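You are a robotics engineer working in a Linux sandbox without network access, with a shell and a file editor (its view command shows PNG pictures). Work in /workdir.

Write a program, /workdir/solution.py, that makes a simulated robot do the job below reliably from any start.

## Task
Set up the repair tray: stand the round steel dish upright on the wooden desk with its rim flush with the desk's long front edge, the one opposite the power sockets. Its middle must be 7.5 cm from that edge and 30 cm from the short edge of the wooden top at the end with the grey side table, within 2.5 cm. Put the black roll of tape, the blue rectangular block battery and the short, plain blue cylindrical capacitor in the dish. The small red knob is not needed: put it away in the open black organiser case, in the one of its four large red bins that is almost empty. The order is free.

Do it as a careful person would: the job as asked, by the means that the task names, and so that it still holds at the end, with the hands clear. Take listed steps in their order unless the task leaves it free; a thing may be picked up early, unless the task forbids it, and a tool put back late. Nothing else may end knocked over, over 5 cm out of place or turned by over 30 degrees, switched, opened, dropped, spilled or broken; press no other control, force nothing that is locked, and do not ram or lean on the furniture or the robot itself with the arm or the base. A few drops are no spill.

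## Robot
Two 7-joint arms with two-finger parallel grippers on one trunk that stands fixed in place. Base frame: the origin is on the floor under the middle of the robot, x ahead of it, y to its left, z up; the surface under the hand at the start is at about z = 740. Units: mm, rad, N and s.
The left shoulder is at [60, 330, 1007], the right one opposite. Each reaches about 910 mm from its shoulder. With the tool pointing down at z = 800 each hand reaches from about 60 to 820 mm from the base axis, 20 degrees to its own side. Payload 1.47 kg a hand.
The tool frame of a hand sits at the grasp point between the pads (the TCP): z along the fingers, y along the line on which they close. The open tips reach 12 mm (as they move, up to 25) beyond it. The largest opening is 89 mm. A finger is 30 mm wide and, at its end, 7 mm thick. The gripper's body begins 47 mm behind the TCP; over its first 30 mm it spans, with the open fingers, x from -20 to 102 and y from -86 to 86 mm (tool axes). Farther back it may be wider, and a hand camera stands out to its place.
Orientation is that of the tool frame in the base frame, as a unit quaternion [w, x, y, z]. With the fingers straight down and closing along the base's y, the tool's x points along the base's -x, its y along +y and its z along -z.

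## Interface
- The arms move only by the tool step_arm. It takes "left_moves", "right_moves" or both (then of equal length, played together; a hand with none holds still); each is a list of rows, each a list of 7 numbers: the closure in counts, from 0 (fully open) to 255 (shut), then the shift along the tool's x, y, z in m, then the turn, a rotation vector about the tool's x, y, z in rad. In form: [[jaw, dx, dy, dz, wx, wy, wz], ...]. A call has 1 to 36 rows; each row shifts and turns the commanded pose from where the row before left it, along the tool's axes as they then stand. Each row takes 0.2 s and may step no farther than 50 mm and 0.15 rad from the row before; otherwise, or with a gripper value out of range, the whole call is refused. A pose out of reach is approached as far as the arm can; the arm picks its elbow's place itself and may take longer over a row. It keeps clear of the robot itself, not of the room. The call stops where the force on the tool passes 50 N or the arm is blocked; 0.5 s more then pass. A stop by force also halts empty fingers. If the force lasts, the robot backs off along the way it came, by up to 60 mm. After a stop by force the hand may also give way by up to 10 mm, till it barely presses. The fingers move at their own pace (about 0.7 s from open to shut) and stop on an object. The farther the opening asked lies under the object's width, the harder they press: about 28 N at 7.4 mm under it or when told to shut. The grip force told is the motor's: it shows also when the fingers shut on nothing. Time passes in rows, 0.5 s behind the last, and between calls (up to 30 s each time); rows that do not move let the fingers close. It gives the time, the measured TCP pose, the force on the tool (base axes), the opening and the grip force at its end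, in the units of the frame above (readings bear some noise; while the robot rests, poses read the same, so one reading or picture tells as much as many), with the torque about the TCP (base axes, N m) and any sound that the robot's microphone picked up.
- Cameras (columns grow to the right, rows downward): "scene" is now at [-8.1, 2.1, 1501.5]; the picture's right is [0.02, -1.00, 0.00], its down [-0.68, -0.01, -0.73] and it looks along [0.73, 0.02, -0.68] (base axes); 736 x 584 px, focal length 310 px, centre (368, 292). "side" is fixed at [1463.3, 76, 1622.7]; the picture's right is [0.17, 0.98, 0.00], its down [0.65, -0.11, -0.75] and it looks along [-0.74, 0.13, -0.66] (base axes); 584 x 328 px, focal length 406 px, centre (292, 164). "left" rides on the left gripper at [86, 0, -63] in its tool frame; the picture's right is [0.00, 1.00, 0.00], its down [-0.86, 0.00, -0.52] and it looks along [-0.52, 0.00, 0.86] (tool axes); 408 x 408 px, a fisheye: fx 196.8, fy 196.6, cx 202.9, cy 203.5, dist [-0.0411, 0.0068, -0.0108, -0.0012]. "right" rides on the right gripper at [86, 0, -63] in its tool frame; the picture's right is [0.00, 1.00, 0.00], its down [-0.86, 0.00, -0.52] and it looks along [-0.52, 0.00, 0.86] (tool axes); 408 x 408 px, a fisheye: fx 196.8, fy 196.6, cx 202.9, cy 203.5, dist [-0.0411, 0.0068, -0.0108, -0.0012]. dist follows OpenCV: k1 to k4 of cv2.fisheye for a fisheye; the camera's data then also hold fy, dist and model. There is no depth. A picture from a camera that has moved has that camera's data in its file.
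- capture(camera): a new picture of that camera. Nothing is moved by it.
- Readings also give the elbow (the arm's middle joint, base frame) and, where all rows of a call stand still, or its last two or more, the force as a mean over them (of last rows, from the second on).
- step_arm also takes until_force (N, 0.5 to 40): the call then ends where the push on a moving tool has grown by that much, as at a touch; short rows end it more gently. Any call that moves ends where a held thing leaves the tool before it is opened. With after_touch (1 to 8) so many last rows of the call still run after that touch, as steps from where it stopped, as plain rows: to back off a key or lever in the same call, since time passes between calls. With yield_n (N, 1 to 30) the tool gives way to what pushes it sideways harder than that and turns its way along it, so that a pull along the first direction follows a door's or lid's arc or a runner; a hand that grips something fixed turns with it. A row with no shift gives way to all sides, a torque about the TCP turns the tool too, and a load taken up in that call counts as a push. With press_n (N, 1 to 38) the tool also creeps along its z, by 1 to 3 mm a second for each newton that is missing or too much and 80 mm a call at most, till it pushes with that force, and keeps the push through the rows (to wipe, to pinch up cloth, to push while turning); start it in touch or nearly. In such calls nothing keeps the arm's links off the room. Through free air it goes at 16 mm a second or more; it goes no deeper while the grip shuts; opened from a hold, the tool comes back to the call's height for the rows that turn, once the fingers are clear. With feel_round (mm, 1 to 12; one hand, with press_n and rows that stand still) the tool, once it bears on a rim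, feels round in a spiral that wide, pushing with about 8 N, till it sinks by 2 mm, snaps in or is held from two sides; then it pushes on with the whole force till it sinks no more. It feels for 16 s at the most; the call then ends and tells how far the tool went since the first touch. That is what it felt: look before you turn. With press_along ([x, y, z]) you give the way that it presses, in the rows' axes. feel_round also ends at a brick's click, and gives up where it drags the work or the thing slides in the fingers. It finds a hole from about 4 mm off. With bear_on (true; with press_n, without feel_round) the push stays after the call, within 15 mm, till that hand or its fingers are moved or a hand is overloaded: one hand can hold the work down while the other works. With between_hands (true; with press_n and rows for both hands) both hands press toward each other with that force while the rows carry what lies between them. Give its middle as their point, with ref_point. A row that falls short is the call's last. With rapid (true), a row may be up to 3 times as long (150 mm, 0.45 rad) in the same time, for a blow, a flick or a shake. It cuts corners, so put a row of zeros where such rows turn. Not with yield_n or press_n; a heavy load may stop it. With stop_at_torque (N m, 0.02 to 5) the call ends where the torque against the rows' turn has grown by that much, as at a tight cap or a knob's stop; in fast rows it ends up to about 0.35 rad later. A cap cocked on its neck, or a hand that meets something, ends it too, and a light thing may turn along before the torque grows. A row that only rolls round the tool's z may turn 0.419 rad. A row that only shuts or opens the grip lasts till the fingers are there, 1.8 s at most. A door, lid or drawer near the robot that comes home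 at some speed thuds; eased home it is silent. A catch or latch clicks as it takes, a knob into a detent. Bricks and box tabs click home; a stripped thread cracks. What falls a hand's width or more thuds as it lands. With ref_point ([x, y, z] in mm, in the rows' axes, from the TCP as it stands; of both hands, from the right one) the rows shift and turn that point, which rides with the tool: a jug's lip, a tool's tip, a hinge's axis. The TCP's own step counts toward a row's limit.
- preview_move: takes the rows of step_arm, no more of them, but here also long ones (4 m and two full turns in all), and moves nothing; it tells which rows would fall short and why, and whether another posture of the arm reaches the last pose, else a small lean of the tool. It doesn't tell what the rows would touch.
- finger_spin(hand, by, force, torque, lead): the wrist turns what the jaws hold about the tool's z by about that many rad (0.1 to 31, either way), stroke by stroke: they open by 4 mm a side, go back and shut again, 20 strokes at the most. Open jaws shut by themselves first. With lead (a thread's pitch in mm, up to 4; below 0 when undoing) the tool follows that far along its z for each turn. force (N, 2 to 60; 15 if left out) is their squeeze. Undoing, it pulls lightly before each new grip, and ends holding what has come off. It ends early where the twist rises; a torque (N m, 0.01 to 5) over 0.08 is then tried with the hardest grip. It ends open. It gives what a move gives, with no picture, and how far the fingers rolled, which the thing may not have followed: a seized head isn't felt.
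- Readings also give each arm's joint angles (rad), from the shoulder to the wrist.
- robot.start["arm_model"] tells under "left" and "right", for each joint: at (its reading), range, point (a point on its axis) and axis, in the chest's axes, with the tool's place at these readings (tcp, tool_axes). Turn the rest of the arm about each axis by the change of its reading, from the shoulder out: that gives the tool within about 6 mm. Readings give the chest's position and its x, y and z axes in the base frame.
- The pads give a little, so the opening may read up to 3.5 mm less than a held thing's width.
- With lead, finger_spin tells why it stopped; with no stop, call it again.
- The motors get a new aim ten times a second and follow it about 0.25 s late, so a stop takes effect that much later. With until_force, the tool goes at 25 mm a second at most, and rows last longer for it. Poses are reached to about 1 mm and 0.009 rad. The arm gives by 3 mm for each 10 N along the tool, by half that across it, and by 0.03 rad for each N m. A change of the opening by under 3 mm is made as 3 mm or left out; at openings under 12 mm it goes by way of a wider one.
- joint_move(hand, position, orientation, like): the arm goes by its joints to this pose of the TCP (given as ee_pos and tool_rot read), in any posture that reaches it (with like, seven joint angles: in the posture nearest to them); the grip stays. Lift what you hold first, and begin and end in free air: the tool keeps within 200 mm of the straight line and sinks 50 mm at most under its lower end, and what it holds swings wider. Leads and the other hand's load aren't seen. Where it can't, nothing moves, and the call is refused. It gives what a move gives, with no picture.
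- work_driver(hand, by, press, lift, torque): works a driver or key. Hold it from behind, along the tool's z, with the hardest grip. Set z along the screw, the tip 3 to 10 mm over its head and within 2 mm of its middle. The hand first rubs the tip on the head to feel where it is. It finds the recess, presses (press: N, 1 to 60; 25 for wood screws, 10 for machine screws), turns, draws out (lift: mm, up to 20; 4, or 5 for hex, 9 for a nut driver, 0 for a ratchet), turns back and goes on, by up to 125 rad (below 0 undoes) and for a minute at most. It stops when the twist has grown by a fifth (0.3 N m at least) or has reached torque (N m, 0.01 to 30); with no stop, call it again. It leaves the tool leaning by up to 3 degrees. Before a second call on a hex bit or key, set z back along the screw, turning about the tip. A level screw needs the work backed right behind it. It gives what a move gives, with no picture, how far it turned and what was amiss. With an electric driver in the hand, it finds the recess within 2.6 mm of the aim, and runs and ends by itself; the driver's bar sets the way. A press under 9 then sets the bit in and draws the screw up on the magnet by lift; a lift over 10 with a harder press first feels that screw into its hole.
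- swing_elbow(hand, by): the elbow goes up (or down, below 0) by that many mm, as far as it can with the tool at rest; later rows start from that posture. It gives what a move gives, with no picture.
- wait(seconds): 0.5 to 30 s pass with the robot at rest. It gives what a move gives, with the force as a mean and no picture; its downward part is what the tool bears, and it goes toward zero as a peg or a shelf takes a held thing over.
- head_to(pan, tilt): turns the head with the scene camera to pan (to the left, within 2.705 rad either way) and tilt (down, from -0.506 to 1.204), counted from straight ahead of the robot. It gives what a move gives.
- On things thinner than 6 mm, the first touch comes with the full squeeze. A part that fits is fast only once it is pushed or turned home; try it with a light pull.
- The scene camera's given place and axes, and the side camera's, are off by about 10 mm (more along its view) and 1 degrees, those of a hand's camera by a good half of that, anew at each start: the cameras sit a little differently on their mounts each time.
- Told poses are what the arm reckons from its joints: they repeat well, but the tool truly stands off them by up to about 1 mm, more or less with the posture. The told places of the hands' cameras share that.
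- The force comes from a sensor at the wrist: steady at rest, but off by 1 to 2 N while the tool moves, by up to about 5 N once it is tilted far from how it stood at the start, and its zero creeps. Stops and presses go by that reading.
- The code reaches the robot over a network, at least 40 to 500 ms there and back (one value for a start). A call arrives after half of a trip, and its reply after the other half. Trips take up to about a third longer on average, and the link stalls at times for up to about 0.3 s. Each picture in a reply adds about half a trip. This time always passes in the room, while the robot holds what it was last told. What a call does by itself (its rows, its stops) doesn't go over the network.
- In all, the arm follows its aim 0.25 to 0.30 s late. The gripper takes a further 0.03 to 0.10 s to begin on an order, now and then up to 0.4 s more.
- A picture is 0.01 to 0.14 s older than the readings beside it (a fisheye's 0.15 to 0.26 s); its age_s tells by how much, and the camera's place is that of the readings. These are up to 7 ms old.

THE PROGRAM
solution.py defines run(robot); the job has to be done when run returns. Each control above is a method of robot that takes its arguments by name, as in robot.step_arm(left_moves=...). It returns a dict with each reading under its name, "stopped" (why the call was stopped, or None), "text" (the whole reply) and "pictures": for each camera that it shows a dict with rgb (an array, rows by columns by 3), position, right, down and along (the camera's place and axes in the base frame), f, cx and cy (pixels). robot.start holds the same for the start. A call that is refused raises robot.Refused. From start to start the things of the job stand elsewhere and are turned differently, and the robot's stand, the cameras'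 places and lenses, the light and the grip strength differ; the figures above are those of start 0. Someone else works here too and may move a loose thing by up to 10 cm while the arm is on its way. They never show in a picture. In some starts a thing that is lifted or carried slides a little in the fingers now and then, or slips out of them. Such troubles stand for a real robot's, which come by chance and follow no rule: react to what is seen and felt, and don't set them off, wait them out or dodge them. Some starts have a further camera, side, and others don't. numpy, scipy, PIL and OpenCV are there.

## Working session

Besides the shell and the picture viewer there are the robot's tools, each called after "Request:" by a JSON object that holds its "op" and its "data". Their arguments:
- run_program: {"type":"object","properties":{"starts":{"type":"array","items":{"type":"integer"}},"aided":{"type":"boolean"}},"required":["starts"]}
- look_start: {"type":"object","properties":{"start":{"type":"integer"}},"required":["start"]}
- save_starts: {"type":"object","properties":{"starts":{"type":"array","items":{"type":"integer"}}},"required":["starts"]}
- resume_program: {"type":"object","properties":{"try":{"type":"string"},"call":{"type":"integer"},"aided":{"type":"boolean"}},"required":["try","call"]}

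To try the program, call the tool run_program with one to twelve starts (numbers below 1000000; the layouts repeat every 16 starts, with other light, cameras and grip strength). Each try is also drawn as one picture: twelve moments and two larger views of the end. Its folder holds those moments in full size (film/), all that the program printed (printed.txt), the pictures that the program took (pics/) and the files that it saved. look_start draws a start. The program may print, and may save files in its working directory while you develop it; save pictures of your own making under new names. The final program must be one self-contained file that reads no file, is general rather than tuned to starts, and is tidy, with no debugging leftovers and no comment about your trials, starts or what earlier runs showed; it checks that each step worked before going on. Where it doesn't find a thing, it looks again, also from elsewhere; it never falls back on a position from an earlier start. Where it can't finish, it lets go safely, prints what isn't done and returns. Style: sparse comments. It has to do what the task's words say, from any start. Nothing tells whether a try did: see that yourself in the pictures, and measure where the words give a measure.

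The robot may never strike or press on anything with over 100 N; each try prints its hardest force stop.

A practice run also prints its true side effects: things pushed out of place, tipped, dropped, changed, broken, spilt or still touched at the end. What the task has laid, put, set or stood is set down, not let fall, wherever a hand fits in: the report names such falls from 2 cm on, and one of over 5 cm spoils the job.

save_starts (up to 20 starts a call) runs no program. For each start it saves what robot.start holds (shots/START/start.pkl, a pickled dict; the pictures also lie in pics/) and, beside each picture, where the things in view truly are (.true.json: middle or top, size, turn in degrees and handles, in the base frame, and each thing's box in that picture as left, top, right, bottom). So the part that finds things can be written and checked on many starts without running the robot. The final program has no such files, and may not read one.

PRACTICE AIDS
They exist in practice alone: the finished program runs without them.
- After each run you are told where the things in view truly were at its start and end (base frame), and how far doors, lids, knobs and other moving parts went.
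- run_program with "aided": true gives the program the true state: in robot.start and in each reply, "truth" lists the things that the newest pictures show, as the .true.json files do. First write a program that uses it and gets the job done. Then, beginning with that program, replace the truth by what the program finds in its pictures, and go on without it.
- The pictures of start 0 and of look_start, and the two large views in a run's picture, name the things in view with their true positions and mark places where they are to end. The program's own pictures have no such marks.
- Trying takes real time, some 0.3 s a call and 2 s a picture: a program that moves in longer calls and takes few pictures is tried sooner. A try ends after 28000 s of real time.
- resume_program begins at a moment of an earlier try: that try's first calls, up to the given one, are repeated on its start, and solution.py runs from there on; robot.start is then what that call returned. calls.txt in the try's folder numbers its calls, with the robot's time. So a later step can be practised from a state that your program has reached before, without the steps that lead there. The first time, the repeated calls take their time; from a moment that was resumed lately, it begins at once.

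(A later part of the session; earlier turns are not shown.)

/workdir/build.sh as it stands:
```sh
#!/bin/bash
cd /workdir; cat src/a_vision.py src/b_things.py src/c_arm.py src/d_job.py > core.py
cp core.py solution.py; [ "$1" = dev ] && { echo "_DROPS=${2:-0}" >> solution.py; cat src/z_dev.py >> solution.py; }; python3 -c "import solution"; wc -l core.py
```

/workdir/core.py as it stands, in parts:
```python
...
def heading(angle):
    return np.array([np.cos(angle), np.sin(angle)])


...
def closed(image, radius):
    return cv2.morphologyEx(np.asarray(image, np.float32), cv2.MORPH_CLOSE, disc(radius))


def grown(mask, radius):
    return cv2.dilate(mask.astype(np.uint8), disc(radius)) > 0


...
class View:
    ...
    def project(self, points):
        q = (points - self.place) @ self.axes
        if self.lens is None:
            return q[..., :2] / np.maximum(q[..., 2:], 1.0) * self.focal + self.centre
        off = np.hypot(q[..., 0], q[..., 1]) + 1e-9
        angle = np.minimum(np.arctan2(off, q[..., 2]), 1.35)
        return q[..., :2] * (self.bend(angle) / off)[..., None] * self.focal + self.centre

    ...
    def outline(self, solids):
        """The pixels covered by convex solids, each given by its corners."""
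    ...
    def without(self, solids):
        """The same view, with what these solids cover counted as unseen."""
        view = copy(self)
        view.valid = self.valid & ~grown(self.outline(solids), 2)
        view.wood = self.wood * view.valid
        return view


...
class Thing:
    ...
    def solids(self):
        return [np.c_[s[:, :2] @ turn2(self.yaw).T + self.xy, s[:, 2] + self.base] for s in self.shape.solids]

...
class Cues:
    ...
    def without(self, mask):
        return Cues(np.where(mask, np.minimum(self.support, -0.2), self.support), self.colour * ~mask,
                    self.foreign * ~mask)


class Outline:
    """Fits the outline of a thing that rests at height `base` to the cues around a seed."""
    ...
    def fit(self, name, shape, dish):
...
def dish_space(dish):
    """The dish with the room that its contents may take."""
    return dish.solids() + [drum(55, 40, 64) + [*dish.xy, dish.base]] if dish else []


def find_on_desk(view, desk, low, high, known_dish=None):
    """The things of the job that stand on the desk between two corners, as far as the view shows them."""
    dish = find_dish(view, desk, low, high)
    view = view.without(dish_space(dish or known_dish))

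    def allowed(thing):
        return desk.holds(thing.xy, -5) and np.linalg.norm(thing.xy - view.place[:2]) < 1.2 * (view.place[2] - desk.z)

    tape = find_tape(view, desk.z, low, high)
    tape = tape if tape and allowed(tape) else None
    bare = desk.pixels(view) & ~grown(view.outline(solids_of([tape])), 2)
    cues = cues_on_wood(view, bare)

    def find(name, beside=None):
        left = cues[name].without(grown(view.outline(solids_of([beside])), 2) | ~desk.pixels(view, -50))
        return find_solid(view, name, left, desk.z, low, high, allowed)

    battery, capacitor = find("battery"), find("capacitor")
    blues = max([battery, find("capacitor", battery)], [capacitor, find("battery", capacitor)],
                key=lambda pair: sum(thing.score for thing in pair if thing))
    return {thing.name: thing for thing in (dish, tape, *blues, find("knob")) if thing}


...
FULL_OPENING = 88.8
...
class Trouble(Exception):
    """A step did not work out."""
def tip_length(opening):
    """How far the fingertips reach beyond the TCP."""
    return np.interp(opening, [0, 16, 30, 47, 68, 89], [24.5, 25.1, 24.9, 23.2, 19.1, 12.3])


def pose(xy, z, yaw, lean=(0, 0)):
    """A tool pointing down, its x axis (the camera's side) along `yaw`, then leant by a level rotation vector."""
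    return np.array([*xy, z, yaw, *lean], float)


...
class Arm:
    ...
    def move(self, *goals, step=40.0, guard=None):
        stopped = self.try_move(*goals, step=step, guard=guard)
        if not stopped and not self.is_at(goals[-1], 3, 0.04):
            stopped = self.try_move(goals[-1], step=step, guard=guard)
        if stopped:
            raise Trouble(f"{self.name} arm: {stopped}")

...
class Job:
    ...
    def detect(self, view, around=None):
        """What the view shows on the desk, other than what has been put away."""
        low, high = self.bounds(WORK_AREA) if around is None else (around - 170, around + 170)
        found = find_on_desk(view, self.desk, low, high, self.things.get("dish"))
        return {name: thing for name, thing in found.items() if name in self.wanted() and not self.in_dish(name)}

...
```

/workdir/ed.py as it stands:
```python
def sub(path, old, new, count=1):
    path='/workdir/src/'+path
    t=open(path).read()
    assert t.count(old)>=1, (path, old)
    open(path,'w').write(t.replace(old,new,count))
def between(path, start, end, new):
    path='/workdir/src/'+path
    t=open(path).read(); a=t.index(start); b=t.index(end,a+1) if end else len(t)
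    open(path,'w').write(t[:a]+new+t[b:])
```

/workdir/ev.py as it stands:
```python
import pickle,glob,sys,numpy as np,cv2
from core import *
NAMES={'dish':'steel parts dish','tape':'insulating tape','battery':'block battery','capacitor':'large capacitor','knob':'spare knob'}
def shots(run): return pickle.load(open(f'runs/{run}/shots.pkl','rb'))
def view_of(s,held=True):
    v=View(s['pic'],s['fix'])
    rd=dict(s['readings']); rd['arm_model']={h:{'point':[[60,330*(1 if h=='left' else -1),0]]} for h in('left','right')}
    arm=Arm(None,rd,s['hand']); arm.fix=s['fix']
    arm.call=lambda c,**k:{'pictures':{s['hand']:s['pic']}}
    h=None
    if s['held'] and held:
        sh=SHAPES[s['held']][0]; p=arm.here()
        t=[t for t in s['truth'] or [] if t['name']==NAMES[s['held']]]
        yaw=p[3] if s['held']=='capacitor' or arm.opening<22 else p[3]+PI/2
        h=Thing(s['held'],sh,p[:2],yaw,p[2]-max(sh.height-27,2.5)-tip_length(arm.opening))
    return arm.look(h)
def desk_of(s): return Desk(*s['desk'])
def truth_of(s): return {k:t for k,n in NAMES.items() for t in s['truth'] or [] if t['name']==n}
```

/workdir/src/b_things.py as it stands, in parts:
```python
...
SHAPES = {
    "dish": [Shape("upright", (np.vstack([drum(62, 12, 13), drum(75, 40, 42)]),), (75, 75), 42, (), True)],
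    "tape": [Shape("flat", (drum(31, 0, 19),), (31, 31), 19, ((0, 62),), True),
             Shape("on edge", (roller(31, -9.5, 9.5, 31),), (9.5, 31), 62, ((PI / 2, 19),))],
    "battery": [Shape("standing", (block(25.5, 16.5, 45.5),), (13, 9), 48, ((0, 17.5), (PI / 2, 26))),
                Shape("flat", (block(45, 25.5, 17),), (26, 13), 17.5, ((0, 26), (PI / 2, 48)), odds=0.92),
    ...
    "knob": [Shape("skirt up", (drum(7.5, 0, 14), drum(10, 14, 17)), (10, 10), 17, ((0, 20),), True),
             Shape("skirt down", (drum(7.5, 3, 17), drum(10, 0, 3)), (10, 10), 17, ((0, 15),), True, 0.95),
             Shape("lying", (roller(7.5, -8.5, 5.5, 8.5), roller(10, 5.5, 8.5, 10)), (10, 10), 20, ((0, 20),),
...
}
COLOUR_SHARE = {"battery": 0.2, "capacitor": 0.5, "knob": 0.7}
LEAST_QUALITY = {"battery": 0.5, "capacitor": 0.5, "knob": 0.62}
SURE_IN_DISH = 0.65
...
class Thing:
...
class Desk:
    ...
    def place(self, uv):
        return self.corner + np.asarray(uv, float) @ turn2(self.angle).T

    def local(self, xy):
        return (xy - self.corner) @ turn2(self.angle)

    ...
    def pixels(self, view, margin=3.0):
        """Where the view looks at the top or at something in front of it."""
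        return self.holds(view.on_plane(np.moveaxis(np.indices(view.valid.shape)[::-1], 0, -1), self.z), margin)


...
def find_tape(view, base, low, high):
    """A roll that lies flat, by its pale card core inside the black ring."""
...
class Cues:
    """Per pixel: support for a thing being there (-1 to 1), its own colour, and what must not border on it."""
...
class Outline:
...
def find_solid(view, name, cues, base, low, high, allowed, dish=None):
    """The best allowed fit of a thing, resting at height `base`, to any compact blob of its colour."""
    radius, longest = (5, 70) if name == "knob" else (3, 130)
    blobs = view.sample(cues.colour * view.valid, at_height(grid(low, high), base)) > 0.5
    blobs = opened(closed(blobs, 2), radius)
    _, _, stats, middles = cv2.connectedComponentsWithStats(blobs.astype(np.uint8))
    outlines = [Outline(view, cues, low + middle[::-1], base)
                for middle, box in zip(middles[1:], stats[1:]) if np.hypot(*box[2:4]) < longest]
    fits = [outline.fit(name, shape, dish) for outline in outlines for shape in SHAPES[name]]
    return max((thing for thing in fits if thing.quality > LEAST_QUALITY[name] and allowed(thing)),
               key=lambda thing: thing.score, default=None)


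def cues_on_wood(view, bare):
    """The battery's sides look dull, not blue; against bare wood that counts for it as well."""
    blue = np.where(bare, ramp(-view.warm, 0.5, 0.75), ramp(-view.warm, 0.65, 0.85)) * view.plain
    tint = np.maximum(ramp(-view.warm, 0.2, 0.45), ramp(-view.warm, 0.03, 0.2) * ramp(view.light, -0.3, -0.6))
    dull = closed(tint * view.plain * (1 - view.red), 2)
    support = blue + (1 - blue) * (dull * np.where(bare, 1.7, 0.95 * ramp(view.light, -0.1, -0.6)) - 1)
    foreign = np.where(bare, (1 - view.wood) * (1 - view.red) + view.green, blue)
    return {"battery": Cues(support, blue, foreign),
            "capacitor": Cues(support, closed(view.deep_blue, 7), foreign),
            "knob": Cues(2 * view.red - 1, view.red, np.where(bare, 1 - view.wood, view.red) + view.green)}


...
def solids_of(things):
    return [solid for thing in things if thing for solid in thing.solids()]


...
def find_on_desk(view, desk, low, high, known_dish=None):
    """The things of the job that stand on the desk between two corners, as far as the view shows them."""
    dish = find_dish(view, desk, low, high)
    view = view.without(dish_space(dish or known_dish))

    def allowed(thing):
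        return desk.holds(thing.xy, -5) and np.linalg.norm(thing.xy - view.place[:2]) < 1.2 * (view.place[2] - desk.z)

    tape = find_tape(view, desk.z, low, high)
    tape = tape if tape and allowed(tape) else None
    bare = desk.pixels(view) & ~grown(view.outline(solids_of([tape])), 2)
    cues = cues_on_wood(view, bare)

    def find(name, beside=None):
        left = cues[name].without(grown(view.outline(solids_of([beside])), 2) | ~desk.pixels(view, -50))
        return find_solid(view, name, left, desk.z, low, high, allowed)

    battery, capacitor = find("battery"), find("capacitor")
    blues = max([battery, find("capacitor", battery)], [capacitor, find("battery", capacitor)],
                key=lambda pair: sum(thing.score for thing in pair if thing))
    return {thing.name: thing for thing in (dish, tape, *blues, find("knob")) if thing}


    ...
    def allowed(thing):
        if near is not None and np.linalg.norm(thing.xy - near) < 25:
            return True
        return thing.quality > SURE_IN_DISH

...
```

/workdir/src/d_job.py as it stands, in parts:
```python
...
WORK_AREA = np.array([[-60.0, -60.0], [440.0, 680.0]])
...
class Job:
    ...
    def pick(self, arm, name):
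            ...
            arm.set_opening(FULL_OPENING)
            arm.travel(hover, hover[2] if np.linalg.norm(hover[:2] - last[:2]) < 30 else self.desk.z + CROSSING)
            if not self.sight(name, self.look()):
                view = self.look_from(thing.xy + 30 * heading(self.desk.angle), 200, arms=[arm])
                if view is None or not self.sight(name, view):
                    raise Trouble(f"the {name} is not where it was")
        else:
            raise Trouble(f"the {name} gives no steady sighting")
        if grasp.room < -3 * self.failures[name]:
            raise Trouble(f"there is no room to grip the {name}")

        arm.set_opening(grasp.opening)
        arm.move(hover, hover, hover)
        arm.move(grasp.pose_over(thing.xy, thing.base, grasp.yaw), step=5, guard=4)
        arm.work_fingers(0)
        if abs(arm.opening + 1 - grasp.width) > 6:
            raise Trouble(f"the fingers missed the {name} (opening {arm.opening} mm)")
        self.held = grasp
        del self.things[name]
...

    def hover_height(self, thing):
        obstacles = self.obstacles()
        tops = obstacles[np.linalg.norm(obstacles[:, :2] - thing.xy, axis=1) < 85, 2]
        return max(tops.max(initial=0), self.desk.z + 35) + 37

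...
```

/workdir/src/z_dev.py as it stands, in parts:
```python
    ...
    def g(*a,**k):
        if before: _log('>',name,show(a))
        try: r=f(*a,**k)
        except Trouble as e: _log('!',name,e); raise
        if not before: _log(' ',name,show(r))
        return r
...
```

View /workdir/view/sheet.png

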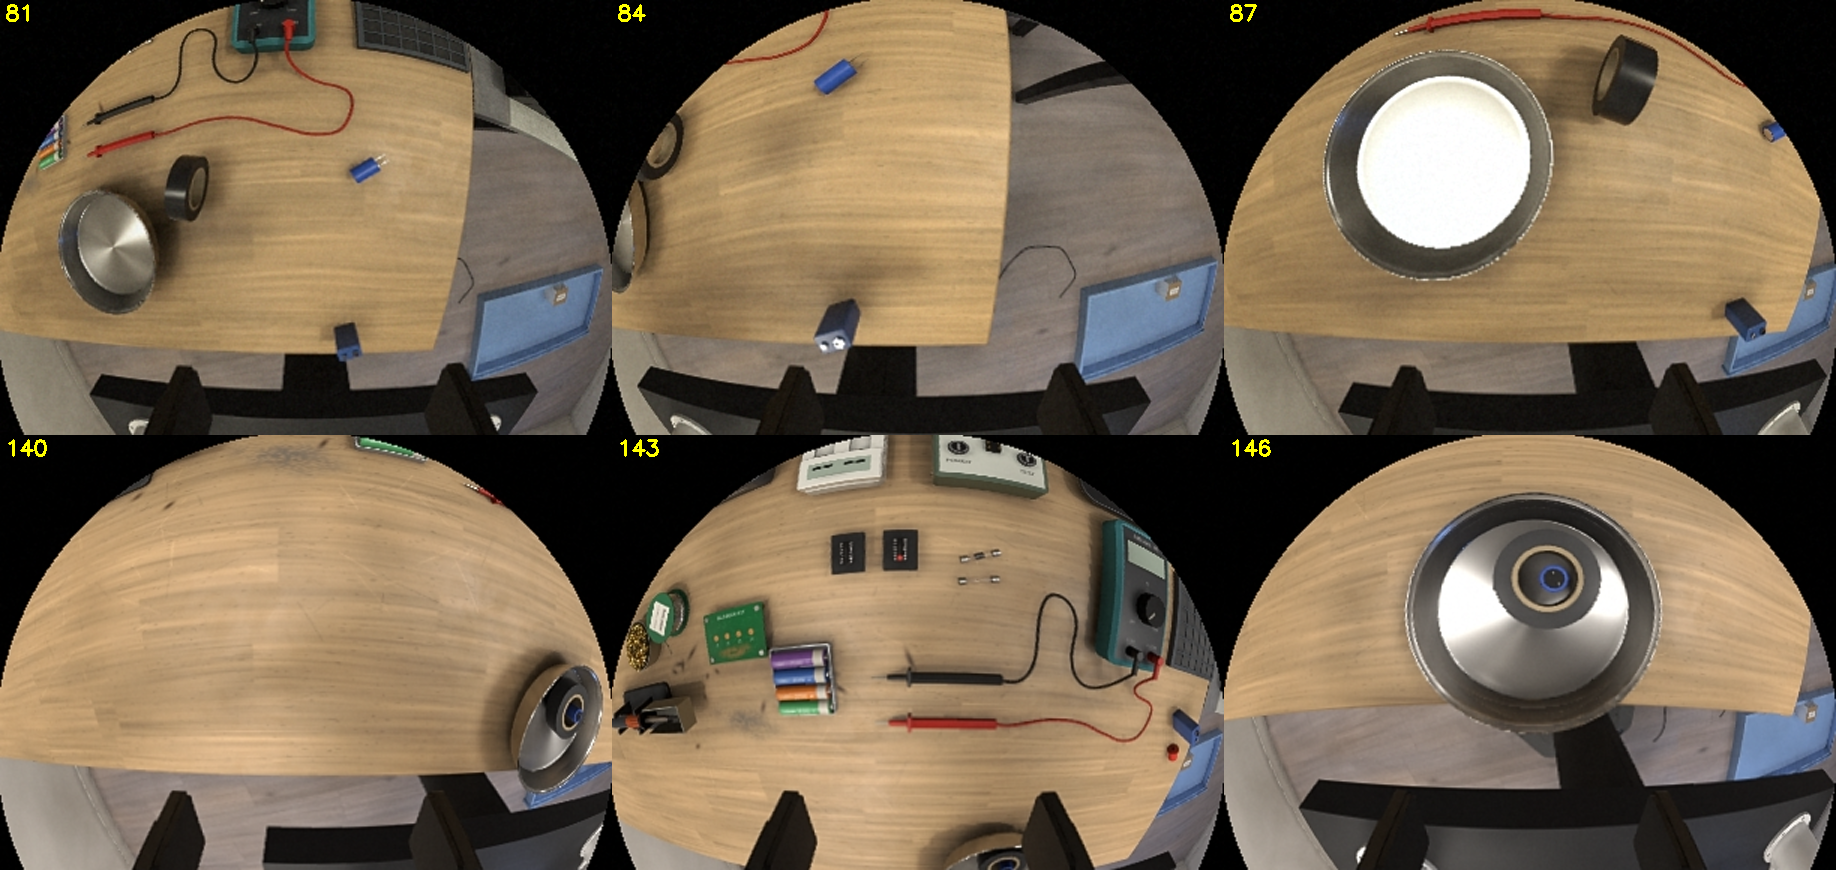

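```bash
cd /workdir && cp -r src /tmp/src_before_edge && python3 - <<'E'
from ed import *
B='src/b_things.py';D='src/d_job.py'
sub(B,'''(10, 10), 17, ((0, 15),), True, 0.95),''','''(10, 10), 17, ((0, 17),), True, 0.95),''')
sub(B,'''COLOUR_SHARE = {"battery": 0.2, "capacitor": 0.5, "knob": 0.7}
LEAST_QUALITY = {"battery": 0.5, "capacitor": 0.5, "knob": 0.62}''','''COLOUR_SHARE = {"tape": 0.8, "battery": 0.2, "capacitor": 0.5, "knob": 0.7}
LEAST_QUALITY = {"tape": 0.75, "battery": 0.5, "capacitor": 0.5, "knob": 0.62}''')
sub(B,'''    radius, longest = (5, 70) if name == "knob" else (3, 130)''','''    radius, longest = {"knob": (5, 70), "tape": (8, 150)}.get(name, (3, 130))''')
sub(B,'''    return {"battery": Cues(support, blue, foreign),
            "capacitor": Cues(support, closed(view.deep_blue, 7), foreign),''','''    black = ndimage.binary_fill_holes((dull > 0.5) & (view.warm > -0.8) & bare & view.valid) * 1.0
    return {"tape": Cues((2 * black - 1) * bare, black, (1 - view.wood) * bare),
            "battery": Cues(support, blue, foreign),
            "capacitor": Cues(support, closed(view.deep_blue, 7), foreign),''')
sub(B,'''    tape = find_tape(view, desk.z, low, high)
    tape = tape if tape and allowed(tape) else None
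    bare''','''    tape = find_tape(view, desk.z, low, high)
    if tape is None or not allowed(tape):
        tape = find_solid(view, "tape", cues_on_wood(view, desk.pixels(view))["tape"], desk.z, low, high, allowed)
    bare''')
sub(D,'''        if grasp.room < -3 * self.failures[name]:
            raise Trouble(f"there is no room to grip the {name}")
''','''        if name == "tape" and not thing.shape.round:
            self.tip_over(grasp)
            raise Trouble("the tape stood on its edge and had to be laid flat")
        if grasp.room < -3 * self.failures[name]:
            raise Trouble(f"there is no room to grip the {name}")
''')
sub(D,'''    def hover_height(self, thing):''','''    def tip_over(self, grasp):
        """One open finger pushes the roll's top towards the side with more room."""
        roll, obstacles = grasp.thing, self.obstacles(grasp.thing.name)

        def room(way):
            xy = roll.xy + 45 * way
            return min(np.linalg.norm(obstacles[:, :2] - xy, axis=1).min(initial=200), *self.desk.local(xy))

        way = max(heading(roll.yaw), -heading(roll.yaw), key=room)
        level = roll.base + 52 + tip_length(FULL_OPENING)
        grasp.arm.move(*[pose(roll.xy + k * way, level, grasp.yaw) for k in (20, 62)], step=5, guard=4)

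    def hover_height(self, thing):''')
E
./build.sh; sed -n '/def hover_height/,/def holding/p' src/d_job.py; python3 - <<'E'
from ev import *
import time
T={}
for s in shots('020_start42'):
    T.update(truth_of(s))
    if s['n']<80 or s['held'] or s['n']>200: continue
    v=view_of(s);d=desk_of(s)
    dish=Thing('dish',SHAPES['dish'][0],np.array(T['dish']['centre'][:2]),0,d.z)
    t0=time.time();f=find_on_desk(v,d,d.place(WORK_AREA[0]),d.place(WORK_AREA[1]),dish)
    t=f.get('tape');g=T['tape']
    print(s['n'],round(np.linalg.norm(v.place[:2]-g['centre'][:2])/(v.place[2]-d.z),2),t and (t.shape.label,np.round(t.xy-g['centre'][:2],1),round(np.degrees(t.yaw)%180),round(t.quality,2)),g['yaw'],'%.1fs'%(time.time()-t0))
E
```

```text
1354 core.py
    def hover_height(self, thing):
        obstacles = self.obstacles()
        tops = obstacles[np.linalg.norm(obstacles[:, :2] - thing.xy, axis=1) < 85, 2]
        return max(tops.max(initial=0), self.desk.z + 35) + 37

    def carry(self, *stops):
        """Takes the held thing through (place, yaw) stops, low but clear of all that is on the way."""
        grasp, arm = self.held, self.held.arm
        obstacles, path = self.obstacles(), [arm.here()[[0, 1, 3]]]
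        for xy, yaw in stops:
            count = int(max(np.linalg.norm(xy - path[-1][:2]) / 30, abs(yaw - path[-1][2]) / 0.135)) + 1
            path += list(np.linspace(path[-1], [*xy, yaw], count + 1)[1:])
        bottoms = []
        for x, y, _ in path:
            near = np.linalg.norm(obstacles[:, :2] - (x, y), axis=1) < grasp.width / 2 + 55
            u, v = self.desk.local(np.array([x, y]))
            least = BIN_RIM if u > 290 or v < 0 else 12
            bottoms.append(max(obstacles[near, 2].max(initial=0), self.desk.z + least) + 15)
        arm.move(*[grasp.pose_over(p[:2], bottom, p[2]) for p, bottom in zip(path, bottoms)], step=36)
        self.check_held()

    def holding(self):
81 0.38 None 167.0 1.1s
84 1.06 None 167.0 0.9s
87 0.37 None 167.0 0.9s
90 1.14 None 167.0 1.4s
93 1.38 None 167.0 0.9s
96 0.95 None 167.0 1.4s
99 0.66 None 167.0 0.3s
102 0.93 None 167.0 1.6s
105 0.49 None 167.0 1.2s
108 0.86 None 167.0 2.1s
119 0.38 None 167.0 1.3s
122 1.06 None 167.0 1.0s
125 0.36 None 167.0 1.0s
128 1.13 None 167.0 1.7s
131 1.38 None 167.0 0.8s
134 0.95 None 167.0 1.4s
137 1.23 None 167.0 0.4s
140 1.55 None 167.0 0.5s
143 1.15 None 167.0 1.0s
146 1.25 None 167.0 0.5s
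157 0.38 None 167.0 1.3s
160 1.07 None 167.0 0.9s
163 0.37 None 167.0 0.9s
166 1.14 None 167.0 1.5s
169 1.38 None 167.0 1.4s
172 0.96 None 167.0 1.3s
175 0.65 None 167.0 1.4s
178 0.73 None 167.0 0.4s
181 0.63 None 167.0 1.2s
184 1.75 None 167.0 1.2s
194 0.38 None 167.0 1.1s
197 1.4 None 167.0 1.6sTraceback (most recent call last):
  File "<stdin>", line 3, in <module>
  File "/workdir/ed.py", line 3, in sub
    t=open(path).read()
      ~~~~^^^^^^
FileNotFoundError: [Errno 2] No such file or directory: '/workdir/src/src/b_things.py'
```

```bash
cd /workdir && cat ed.py && python3 - <<'E'
from ed import *
B='b_things.py';D='d_job.py'
sub(B,'''(10, 10), 17, ((0, 15),), True, 0.95),''','''(10, 10), 17, ((0, 17),), True, 0.95),''')
sub(B,'''COLOUR_SHARE = {"battery": 0.2, "capacitor": 0.5, "knob": 0.7}
LEAST_QUALITY = {"battery": 0.5, "capacitor": 0.5, "knob": 0.62}''','''COLOUR_SHARE = {"tape": 0.8, "battery": 0.2, "capacitor": 0.5, "knob": 0.7}
LEAST_QUALITY = {"tape": 0.75, "battery": 0.5, "capacitor": 0.5, "knob": 0.62}''')
sub(B,'''    radius, longest = (5, 70) if name == "knob" else (3, 130)''','''    radius, longest = {"knob": (5, 70), "tape": (8, 150)}.get(name, (3, 130))''')
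sub(B,'''    return {"battery": Cues(support, blue, foreign),
            "capacitor": Cues(support, closed(view.deep_blue, 7), foreign),''','''    black = ndimage.binary_fill_holes((dull > 0.5) & (view.warm > -0.8) & bare & view.valid) * 1.0
    return {"tape": Cues((2 * black - 1) * bare, black, (1 - view.wood) * bare),
            "battery": Cues(support, blue, foreign),
            "capacitor": Cues(support, closed(view.deep_blue, 7), foreign),''')
sub(B,'''    tape = find_tape(view, desk.z, low, high)
    tape = tape if tape and allowed(tape) else None
    bare''','''    tape = find_tape(view, desk.z, low, high)
    if tape is None or not allowed(tape):
        tape = find_solid(view, "tape", cues_on_wood(view, desk.pixels(view))["tape"], desk.z, low, high, allowed)
    bare''')
sub(D,'''        if grasp.room < -3 * self.failures[name]:
            raise Trouble(f"there is no room to grip the {name}")
''','''        if name == "tape" and not thing.shape.round:
            self.tip_over(grasp)
            raise Trouble("the tape stood on its edge and had to be laid flat")
        if grasp.room < -3 * self.failures[name]:
            raise Trouble(f"there is no room to grip the {name}")
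''')
sub(D,'''    def hover_height(self, thing):''','''    def tip_over(self, grasp):
        """One open finger pushes the roll's top towards the side with more room."""
        roll, obstacles = grasp.thing, self.obstacles(grasp.thing.name)

        def room(way):
            xy = roll.xy + 45 * way
            return min(np.linalg.norm(obstacles[:, :2] - xy, axis=1).min(initial=200), *self.desk.local(xy))

        way = max(heading(roll.yaw), -heading(roll.yaw), key=room)
        level = roll.base + 52 + tip_length(FULL_OPENING)
        grasp.arm.move(*[pose(roll.xy + k * way, level, grasp.yaw) for k in (20, 62)], step=5, guard=4)

    def hover_height(self, thing):''')
E
./build.sh; cat > t_edge.py <<'E'
from ev import *
import time
T={}
for s in shots(sys.argv[1]):
    T.update(truth_of(s))
    if s['n']<int(sys.argv[2]) or s['held'] or s['n']>int(sys.argv[3]): continue
    v=view_of(s);d=desk_of(s)
    dish=Thing('dish',SHAPES['dish'][0],np.array(T['dish']['centre'][:2]),0,d.z)
    t0=time.time();f=find_on_desk(v,d,d.place(WORK_AREA[0]),d.place(WORK_AREA[1]),dish)
    t=f.get('tape');g=T['tape']
    print(s['n'],round(np.linalg.norm(v.place[:2]-g['centre'][:2])/(v.place[2]-d.z),2),t and (t.shape.label,np.round(t.xy-g['centre'][:2],1),round(np.degrees(t.yaw)%180),round(t.quality,2)),g['yaw'],'%.1fs'%(time.time()-t0))
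E
python3 t_edge.py 020_start42 80 170
```

```text
def sub(path, old, new, count=1):
    path='/workdir/src/'+path
    t=open(path).read()
    assert t.count(old)>=1, (path, old)
    open(path,'w').write(t.replace(old,new,count))
def between(path, start, end, new):
    path='/workdir/src/'+path
    t=open(path).read(); a=t.index(start); b=t.index(end,a+1) if end else len(t)
    open(path,'w').write(t[:a]+new+t[b:])
1372 core.py
81 0.38 None 167.0 2.1s
84 1.06 None 167.0 1.3s
87 0.37 None 167.0 1.0s
90 1.14 None 167.0 1.9s
93 1.38 None 167.0 1.0s
96 0.95 None 167.0 1.9s
99 0.66 None 167.0 0.6s
102 0.93 None 167.0 2.0s
105 0.49 None 167.0 1.3s
108 0.86 None 167.0 1.9s
119 0.38 None 167.0 1.9s
122 1.06 None 167.0 1.3s
125 0.36 None 167.0 1.0s
128 1.13 None 167.0 1.9s
131 1.38 None 167.0 0.9s
134 0.95 None 167.0 1.7s
137 1.23 None 167.0 0.6s
140 1.55 None 167.0 0.7s
143 1.15 None 167.0 0.9s
146 1.25 None 167.0 0.6s
157 0.38 None 167.0 1.8s
160 1.07 None 167.0 1.1s
163 0.37 None 167.0 1.2s
166 1.14 None 167.0 1.8s
169 1.38 None 167.0 1.5s
```

```bash
cd /workdir && cat > t_blk.py <<'E'
from ev import *
ims=[]
for a in sys.argv[1:]:
    run,n=a.split(':'); s={s['n']:s for s in shots(run)}[int(n)]
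    v=view_of(s);d=desk_of(s); T={}
    for q in shots(run):
        if q['n']<=s['n']: T.update(truth_of(q))
    dish=Thing('dish',SHAPES['dish'][0],np.array(T['dish']['centre'][:2]),0,d.z)
    v=v.without(dish_space(dish))
    c=cues_on_wood(v,d.pixels(v))['tape']
    x,y=np.rint(v.project(np.array(T['tape']['centre']))).astype(int); h=50
    pad=lambda im:cv2.resize(cv2.copyMakeBorder(im,h,h,h,h,0)[y:y+2*h,x:x+2*h],(200,200),interpolation=cv2.INTER_NEAREST)
    g=lambda x:np.repeat(np.uint8(255*np.clip(x,0,1))[...,None],3,2)
    im=v.rgb[...,::-1].copy()
    o=Outline(v,c,np.array(T['tape']['centre'][:2]),d.z)
    for sh,col in zip(SHAPES['tape'],((0,255,0),(0,255,255))):
        t=o.fit('tape',sh,None); m=v.outline(t.solids()); im[grown(m,1)&~m]=col
        print(n,sh.label,np.round(t.xy-T['tape']['centre'][:2],1),round(np.degrees(t.yaw)%180),round(t.quality,2),end=' | ')
    print()
    ims.append(np.vstack([pad(im)]+[pad(g(x)) for x in (c.support/2+.5,c.foreign,v.warm/2+.5)]))
cv2.imwrite('view/sheet.png',np.hstack(ims))
E
python3 t_blk.py 020_start42:81 020_start42:84 020_start42:87 020_start42:96 020_start42:119 020_start42:125 020_start42:134
```

```text
81 flat [-7.6 12.9] 173 0.22 | 81 on edge [-3.5  4.5] 57 0.36 | 
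84 flat [40.2 56.3] 134 0.0 | 84 on edge [ 51.5 -30.7] 140 0.0 | 
87 flat [ 4.9 -7.9] 178 0.25 | 87 on edge [-4.9 -0.2] 63 0.54 | 
96 flat [ -41.2 -137.5] 178 0.0 | 96 on edge [-19.  -34.6] 133 0.0 | 
119 flat [-7.9  8.7] 6 0.19 | 119 on edge [-2.   2.6] 55 0.32 | 
125 flat [ 4.4 -8.8] 4 0.24 | 125 on edge [-4.3 -0.3] 64 0.53 | 
134 flat [ -41.1 -126.8] 18 0.0 | 134 on edge [-40.2 -85.5] 7 0.0 | 
```

View /workdir/view/sheet.png

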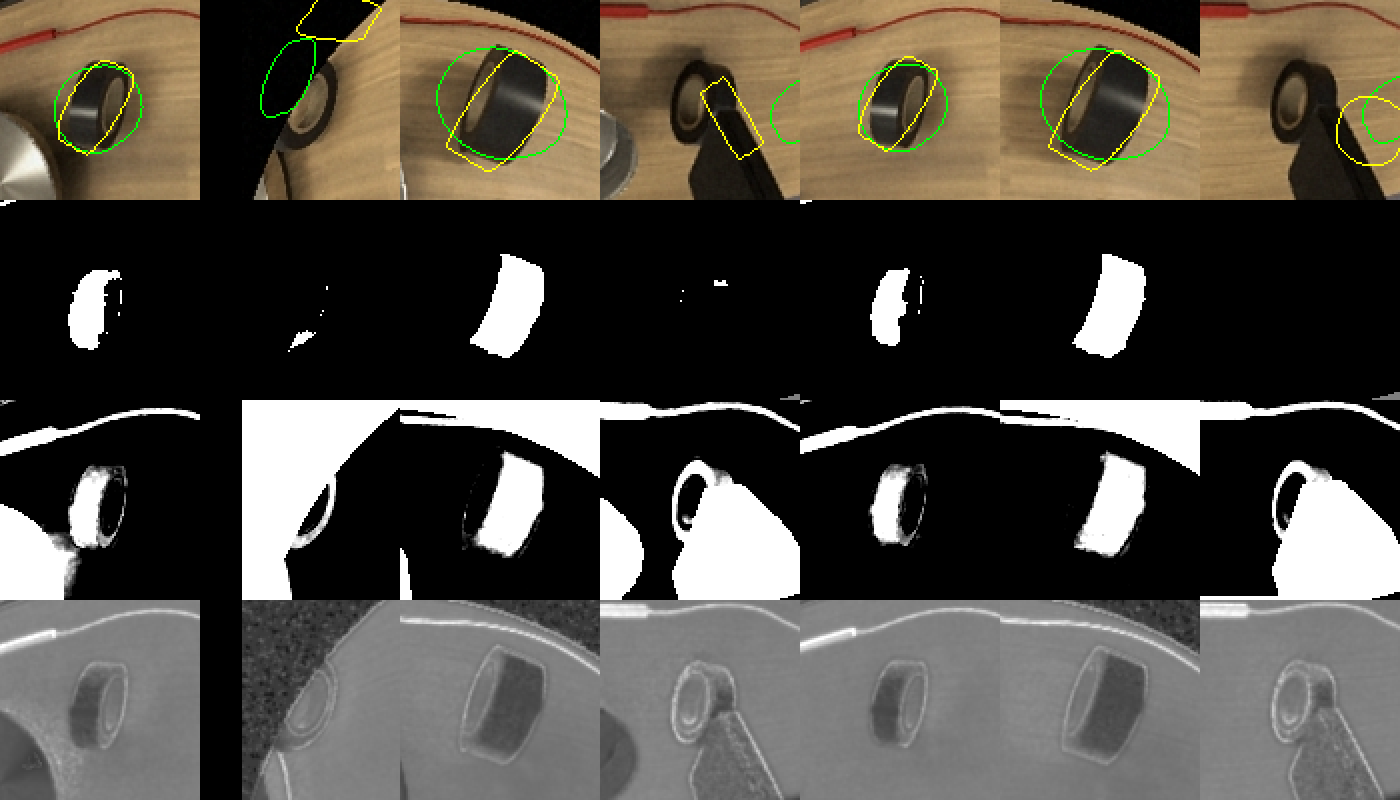

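```bash
cd /workdir && python3 - <<'E'
from ed import *
B='b_things.py'
sub(B,'''    black = ndimage.binary_fill_holes((dull > 0.5) & (view.warm > -0.8) & bare & view.valid) * 1.0
''','''    black = ((dull > 0.5) | (view.light < -0.95)) & (view.warm > -0.8) & bare & view.valid
    black = ndimage.binary_fill_holes(closed(black, 2)) * 1.0
''')
E
./build.sh; python3 t_blk.py 020_start42:81 020_start42:84 020_start42:87 020_start42:96 020_start42:119 020_start42:125 020_start42:134;  python3 t_edge.py 020_start42 80 170 | grep -v None
```

```text
1373 core.py
81 flat [-11.4  24.2] 129 0.64 | 81 on edge [-4.6  2.6] 73 0.91 | 
84 flat [ 0.2 23.2] 148 0.0 | 84 on edge [-1.9  0.9] 77 0.0 | 
87 flat [ 5.  -7.7] 177 0.52 | 87 on edge [-2.3  1.1] 75 0.93 | 
96 flat [-20.1 -15.6] 106 0.0 | 96 on edge [-1.9  0.5] 80 0.0 | 
119 flat [-4.8  8.9] 17 0.63 | 119 on edge [-2.1  0.3] 75 0.93 | 
125 flat [ 4.8 -7.3] 179 0.51 | 125 on edge [-2.3  0.9] 75 0.93 | 
134 flat [-19.9 -16.7] 72 0.0 | 134 on edge [-2.2 -0.3] 81 0.0 | 
81 0.38 ('on edge', array([-4.5,  2.6]), 73, np.float32(0.92)) 167.0 1.7s
87 0.37 ('on edge', array([-2.3,  1. ]), 75, np.float32(0.93)) 167.0 1.1s
99 0.66 ('on edge', array([-0.5,  0.6]), 74, np.float32(0.97)) 167.0 0.6s
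105 0.49 ('on edge', array([-2.3,  1.5]), 76, np.float32(0.94)) 167.0 1.4s
108 0.86 ('on edge', array([-1. ,  0.1]), 79, np.float32(0.95)) 167.0 1.9s
119 0.38 ('on edge', array([-2. ,  0.2]), 76, np.float32(0.93)) 167.0 2.1s
125 0.36 ('on edge', array([-2.6,  1. ]), 75, np.float32(0.93)) 167.0 1.4s
157 0.38 ('on edge', array([-2.6,  0.7]), 75, np.float32(0.93)) 167.0 1.6s
163 0.37 ('on edge', array([-3. ,  1.1]), 74, np.float32(0.93)) 167.0 1.1s
```

View /workdir/view/sheet.png

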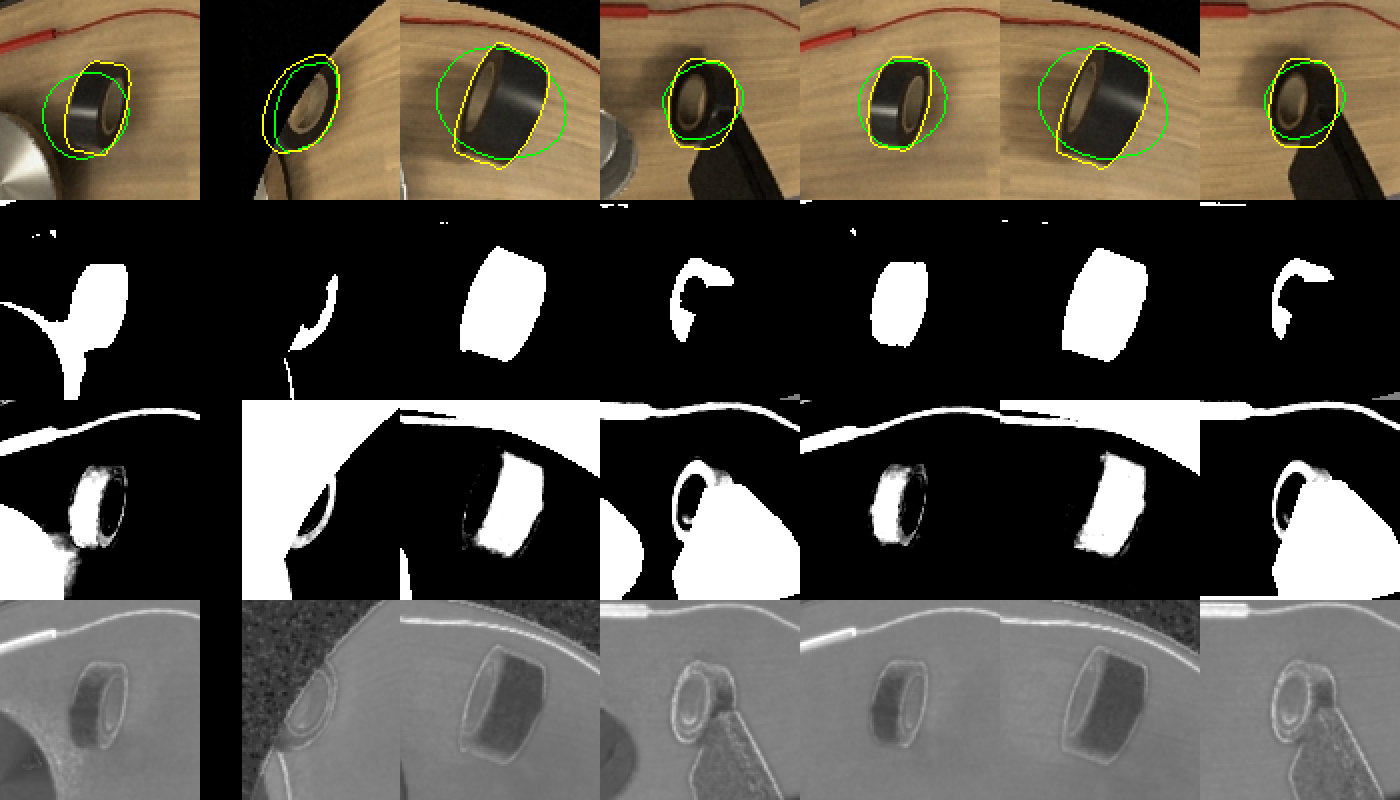

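```bash
cd /workdir && python3 - <<'E'
from ed import *
B='b_things.py'
sub(B,'''    if tape is None or not allowed(tape):
        tape = find_solid(view, "tape", cues_on_wood(view, desk.pixels(view))["tape"], desk.z, low, high, allowed)
''','''    tape = tape if tape and allowed(tape) else None
''')
sub(B,'''    def find(name, beside=None):
        left = cues[name].without(grown(view.outline(solids_of([beside])), 2) | ~desk.pixels(view, -50))''','''    def find(name, *beside):
        left = cues[name].without(grown(view.outline(solids_of(beside)), 2) | ~desk.pixels(view, -50))''')
sub(B,'''(dish, tape, *blues, find("knob"))''','''(dish, tape or find("tape", *blues), *blues, find("knob"))''')
sub(B,'"tape": 0.75,','"tape": 0.8,')
E
./build.sh; python3 t_edge.py 020_start42 80 130 | grep -v None; export OMP_NUM_THREADS=1; time python3 t_all.py 011 018 | cut -c1-400
```

```text
1372 core.py
81 0.38 ('on edge', array([-4.5,  2.6]), 73, np.float32(0.92)) 167.0 1.2s
87 0.37 ('on edge', array([-2.3,  1. ]), 75, np.float32(0.93)) 167.0 1.4s
99 0.66 ('on edge', array([-0.5,  0.6]), 74, np.float32(0.97)) 167.0 0.8s
105 0.49 ('on edge', array([-2.3,  1.5]), 76, np.float32(0.94)) 167.0 1.7s
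108 0.86 ('on edge', array([-1. ,  0.1]), 79, np.float32(0.95)) 167.0 2.2s
119 0.38 ('on edge', array([-2. ,  0.2]), 76, np.float32(0.93)) 167.0 2.0s
125 0.36 ('on edge', array([-2.6,  1. ]), 75, np.float32(0.93)) 167.0 1.4s
011_start20 {'n': 33, 'in': 7} #90 capa(standing) q0.77 e5 d131; #93 batt(flat) q0.97 e15 d103
011_start21 {'n': 43, 'in': 12} #85 batt(flat) q0.93 e14 d223; #124 IN batt(standing) q0.74 e7; #134 IN batt(standing) q0.74 e7
011_start22 {'n': 34, 'in': 6} 
011_start23 {'n': 38, 'in': 7} #37 batt(on edge) q0.97 e12 d175
011_start24 {'n': 321, 'in': 53} #37 MISS knob; #141 MISS knob; #151 tape(on edge) q0.90 e27 d145; #151 IN battery missed; #157 MISS knob; #163 tape(on edge) q0.88 e33 d194; #193 tape(on edge) q0.90 e27 d144; #193 IN battery missed; #199 MISS knob; #235 tape(on edge) q0.90 e28 d144; #235 IN battery missed; #241 MISS knob; #247 tape(on edge) q0.87 e32 d196
011_start25 {'n': 34, 'in': 7} 
011_start26 {'n': 34, 'in': 7} 
011_start27 {'n': 41, 'in': 7} 
011_start28 {'n': 34, 'in': 7} #126 IN batt(standing) q0.90 e7
011_start29 {'n': 31, 'in': 7} 
011_start30 {'n': 33, 'in': 7} 
011_start31 {'n': 33, 'in': 6} 
018_start128 {'n': 59, 'in': 13} 
018_start131 {'n': 34, 'in': 6} #110 tape(on edge) q0.87 e282 d53
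018_start174 {'n': 32, 'in': 7} 
018_start24 {'n': 36, 'in': 6} #37 MISS knob; #90 LOW batt 0.52
018_start46 {'n': 34, 'in': 7} 
real	5m24.704s
user	8m56.957s
sys	0m19.203s
```

```bash
cd /workdir && cat > t_show.py <<'E'
from ev import *
ims=[]
for a in sys.argv[1:]:
    run,n=a.split(':'); T={}
    for s in shots(run):
        T.update(truth_of(s))
        if s['n']==int(n): break
    v=view_of(s);d=desk_of(s)
    dish=Thing('dish',SHAPES['dish'][0],np.array(T['dish']['centre'][:2]),0,d.z)
    f=find_on_desk(v,d,d.place(WORK_AREA[0]),d.place(WORK_AREA[1]),dish)
    im=v.rgb[...,::-1].copy()
    for t in f.values():
        m=v.outline(t.solids()); im[grown(m,1)&~m]=(0,255,0)
    print(a,[(t.name,t.shape.label,np.round(t.xy),round(float(t.quality),2)) for t in f.values()],{k:t['centre'] for k,t in T.items()})
    ims.append(cv2.resize(im[:290],None,fx=1.5,fy=1.5,interpolation=cv2.INTER_CUBIC))
cv2.imwrite('view/sheet.png',np.hstack(ims))
E
python3 t_show.py 018_start131:110 011_start24:151 018_start24:90
```

```text
018_start131:110 [('tape', 'on edge', array([712., 106.]), 0.87), ('battery', 'standing', array([586., 148.]), 0.94)] {'dish': [426.0, 202.0, 761.0], 'tape': [442.0, 188.0, 763.0], 'battery': [585.0, 148.0, 764.0], 'capacitor': [416.0, 240.0, 762.0], 'knob': [729.0, -310.0, 753.0]}
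011_start24:151 [('dish', 'upright', array([428., 154.]), 0.95), ('tape', 'on edge', array([405.,  14.]), 0.9)] {'dish': [426.0, 155.0, 761.0], 'tape': [400.0, -13.0, 749.0], 'battery': [424.0, 193.0, 778.0], 'capacitor': [576.0, 142.0, 748.0], 'knob': [475.0, 46.0, 748.0]}
018_start24:90 [('battery', 'standing', array([561.,  19.]), 0.52), ('capacitor', 'lying', array([575., 148.]), 0.94)] {'dish': [426.0, 154.0, 761.0], 'tape': [443.0, 139.0, 763.0], 'battery': [562.0, 18.0, 764.0], 'capacitor': [576.0, 142.0, 748.0], 'knob': [729.0, -359.0, 753.0]}
```

View /workdir/view/sheet.png

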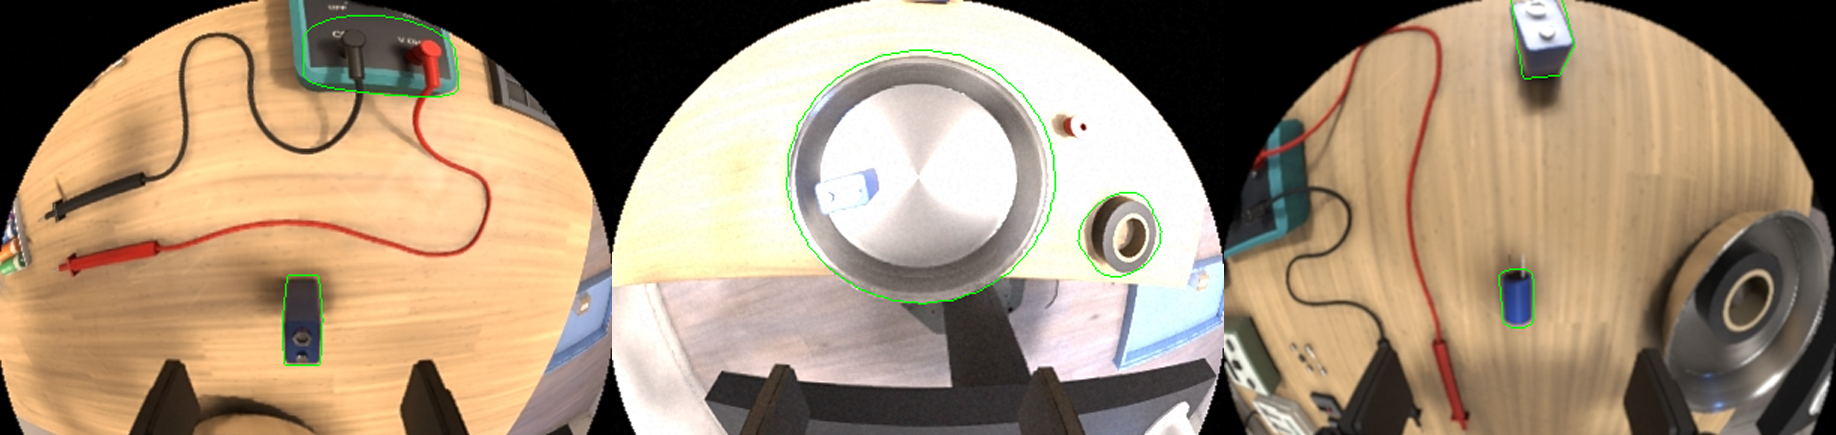

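```bash
cd /workdir && python3 - <<'E'
from ed import *
B='b_things.py';D='d_job.py'
sub(B,'''black, (1 - view.wood) * bare),''','''black, (1 - view.wood) * bare + 2 * view.green),''')
sub(B,'''(view.warm > -0.8) & bare & view.valid''','''(view.warm > -0.8) & (view.green < 0.5) & bare & view.valid''')
sub(B,'''def find_on_desk(view, desk, low, high, known_dish=None):
    """The things of the job that stand on the desk between two corners, as far as the view shows them."""''','''def find_on_desk(view, desk, low, high, known_dish, tape_by_outline):
    """The things of the job that stand on the desk between two corners, as far as the view shows them."""''')
sub(B,'''    return {thing.name: thing for thing in (dish, tape or find("tape", *blues), *blues, find("knob")) if thing}''','''    if tape is None and tape_by_outline:
        tape = find("tape", *blues)
    return {thing.name: thing for thing in (dish, tape, *blues, find("knob")) if thing}''')
sub(D,'''self.things.get("dish"))
        return {name''','''self.things.get("dish"), self.failures["find tape"] > 0)
        return {name''')
E
sed -i 's/d.place(WORK_AREA\[1\]),dish)/d.place(WORK_AREA[1]),dish,True)/' t_all.py t_edge.py t_show.py
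./build.sh; awk 'length>120' core.py; python3 t_edge.py 020_start42 80 130 | grep -v None; export OMP_NUM_THREADS=1; time python3 t_all.py 018_start131 020 | cut -c1-500
```

```text
1374 core.py
81 0.38 ('on edge', array([-4.5,  2.6]), 73, np.float32(0.9)) 167.0 1.7s
87 0.37 ('on edge', array([-2.3,  1. ]), 75, np.float32(0.93)) 167.0 1.1s
99 0.66 ('on edge', array([-0.5,  0.6]), 74, np.float32(0.97)) 167.0 0.7s
105 0.49 ('on edge', array([-2.3,  1.5]), 76, np.float32(0.94)) 167.0 1.3s
108 0.86 ('on edge', array([-0.7,  0.1]), 79, np.float32(0.95)) 167.0 2.0s
119 0.38 ('on edge', array([-2. ,  0.2]), 76, np.float32(0.93)) 167.0 1.8s
125 0.36 ('on edge', array([-2.6,  1. ]), 75, np.float32(0.93)) 167.0 1.2s
018_start131 {'n': 34, 'in': 6} #110 tape(on edge) q0.87 e281 d53
020_start36 {'n': 110, 'in': 43} #128 IN capacitor missed; #137 MISS knob; #146 IN capacitor missed; #149 IN capacitor missed; #152 IN capacitor missed; #169 IN capacitor missed; #178 MISS knob; #187 IN capacitor missed; #190 IN capacitor missed; #193 IN capacitor missed; #210 IN capacitor missed; #219 MISS knob; #228 IN capacitor missed; #231 IN capacitor missed; #234 IN capacitor missed; #237 LOW knob 0.64; #250 IN capacitor missed; #271 IN capacitor missed; #289 IN capacitor missed; #306 IN c
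020_start37 {'n': 65, 'in': 9} #142 batt(standing) q0.90 e7 d77
020_start38 {'n': 106, 'in': 23} #89 tape(on edge) q0.82 e11 d166; #92 tape(flat) q0.83 e7 d184; #217 IN capacitor missed; #217 IN batt(flat) q0.66 e6; #220 IN capacitor missed; #220 IN batt(flat) q0.82 e4; #223 IN capacitor missed; #223 IN batt(on edge) q0.72 e19; #241 IN capacitor missed; #241 IN batt(flat) q0.65 e7; #244 IN capacitor missed; #244 IN batt(flat) q0.85 e4; #268 IN capacitor missed; #268 IN batt(flat) q0.64 e8
020_start39 {'n': 58, 'in': 11} #170 IN capacitor missed; #170 IN batt(flat) q0.87 e2; #188 IN capacitor missed; #188 IN batt(flat) q0.87 e3
020_start41 {'n': 53, 'in': 11} #101 capa(standing) q0.58 e1 d136; #101 LOW capa 0.58
020_start42 {'n': 91, 'in': 5} #71 capa(standing) q0.77 e4 d77; #197 batt(flat) q0.84 e17 d134
020_start43 {'n': 73, 'in': 11} #120 dish(upright) q0.67 e7 d8; #231 IN batt(standing) q0.93 e8
020_start44 {'n': 137, 'in': 40} #47 LOW knob 0.62; #56 LOW knob 0.63; #85 MISS knob; #94 MISS knob; #126 LOW knob 0.64; #135 capa(standing) q0.69 e0 d244; #135 LOW capa 0.69; #138 MISS knob; #168 LOW knob 0.63; #177 capa(standing) q0.71 e0 d242; #180 MISS knob; #208 MISS knob; #220 MISS knob; #232 capa(standing) q0.54 e0 d213; #232 LOW capa 0.54; #252 LOW knob 0.63; #264 MISS knob; #292 LOW knob 0.63; #304 MISS knob; #337 MISS knob; #340 IN batt(on edge) q0.70 e5; #349 MISS knob; #358 IN batt(o
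real	4m44.367s
user	7m35.528s
sys	0m20.110s
```

```bash
cd /workdir && python3 - <<'E'
from ed import *
B='b_things.py'
sub(B,'''black, (1 - view.wood) * bare + 2 * view.green),''','''black, (1 - view.wood) * bare),''')
sub(B,'''(view.warm > -0.8) & (view.green < 0.5) & bare & view.valid''','''(view.warm > -0.8) & bare & view.valid''')
E
./build.sh dev 3
```

```text
1374 core.py
```

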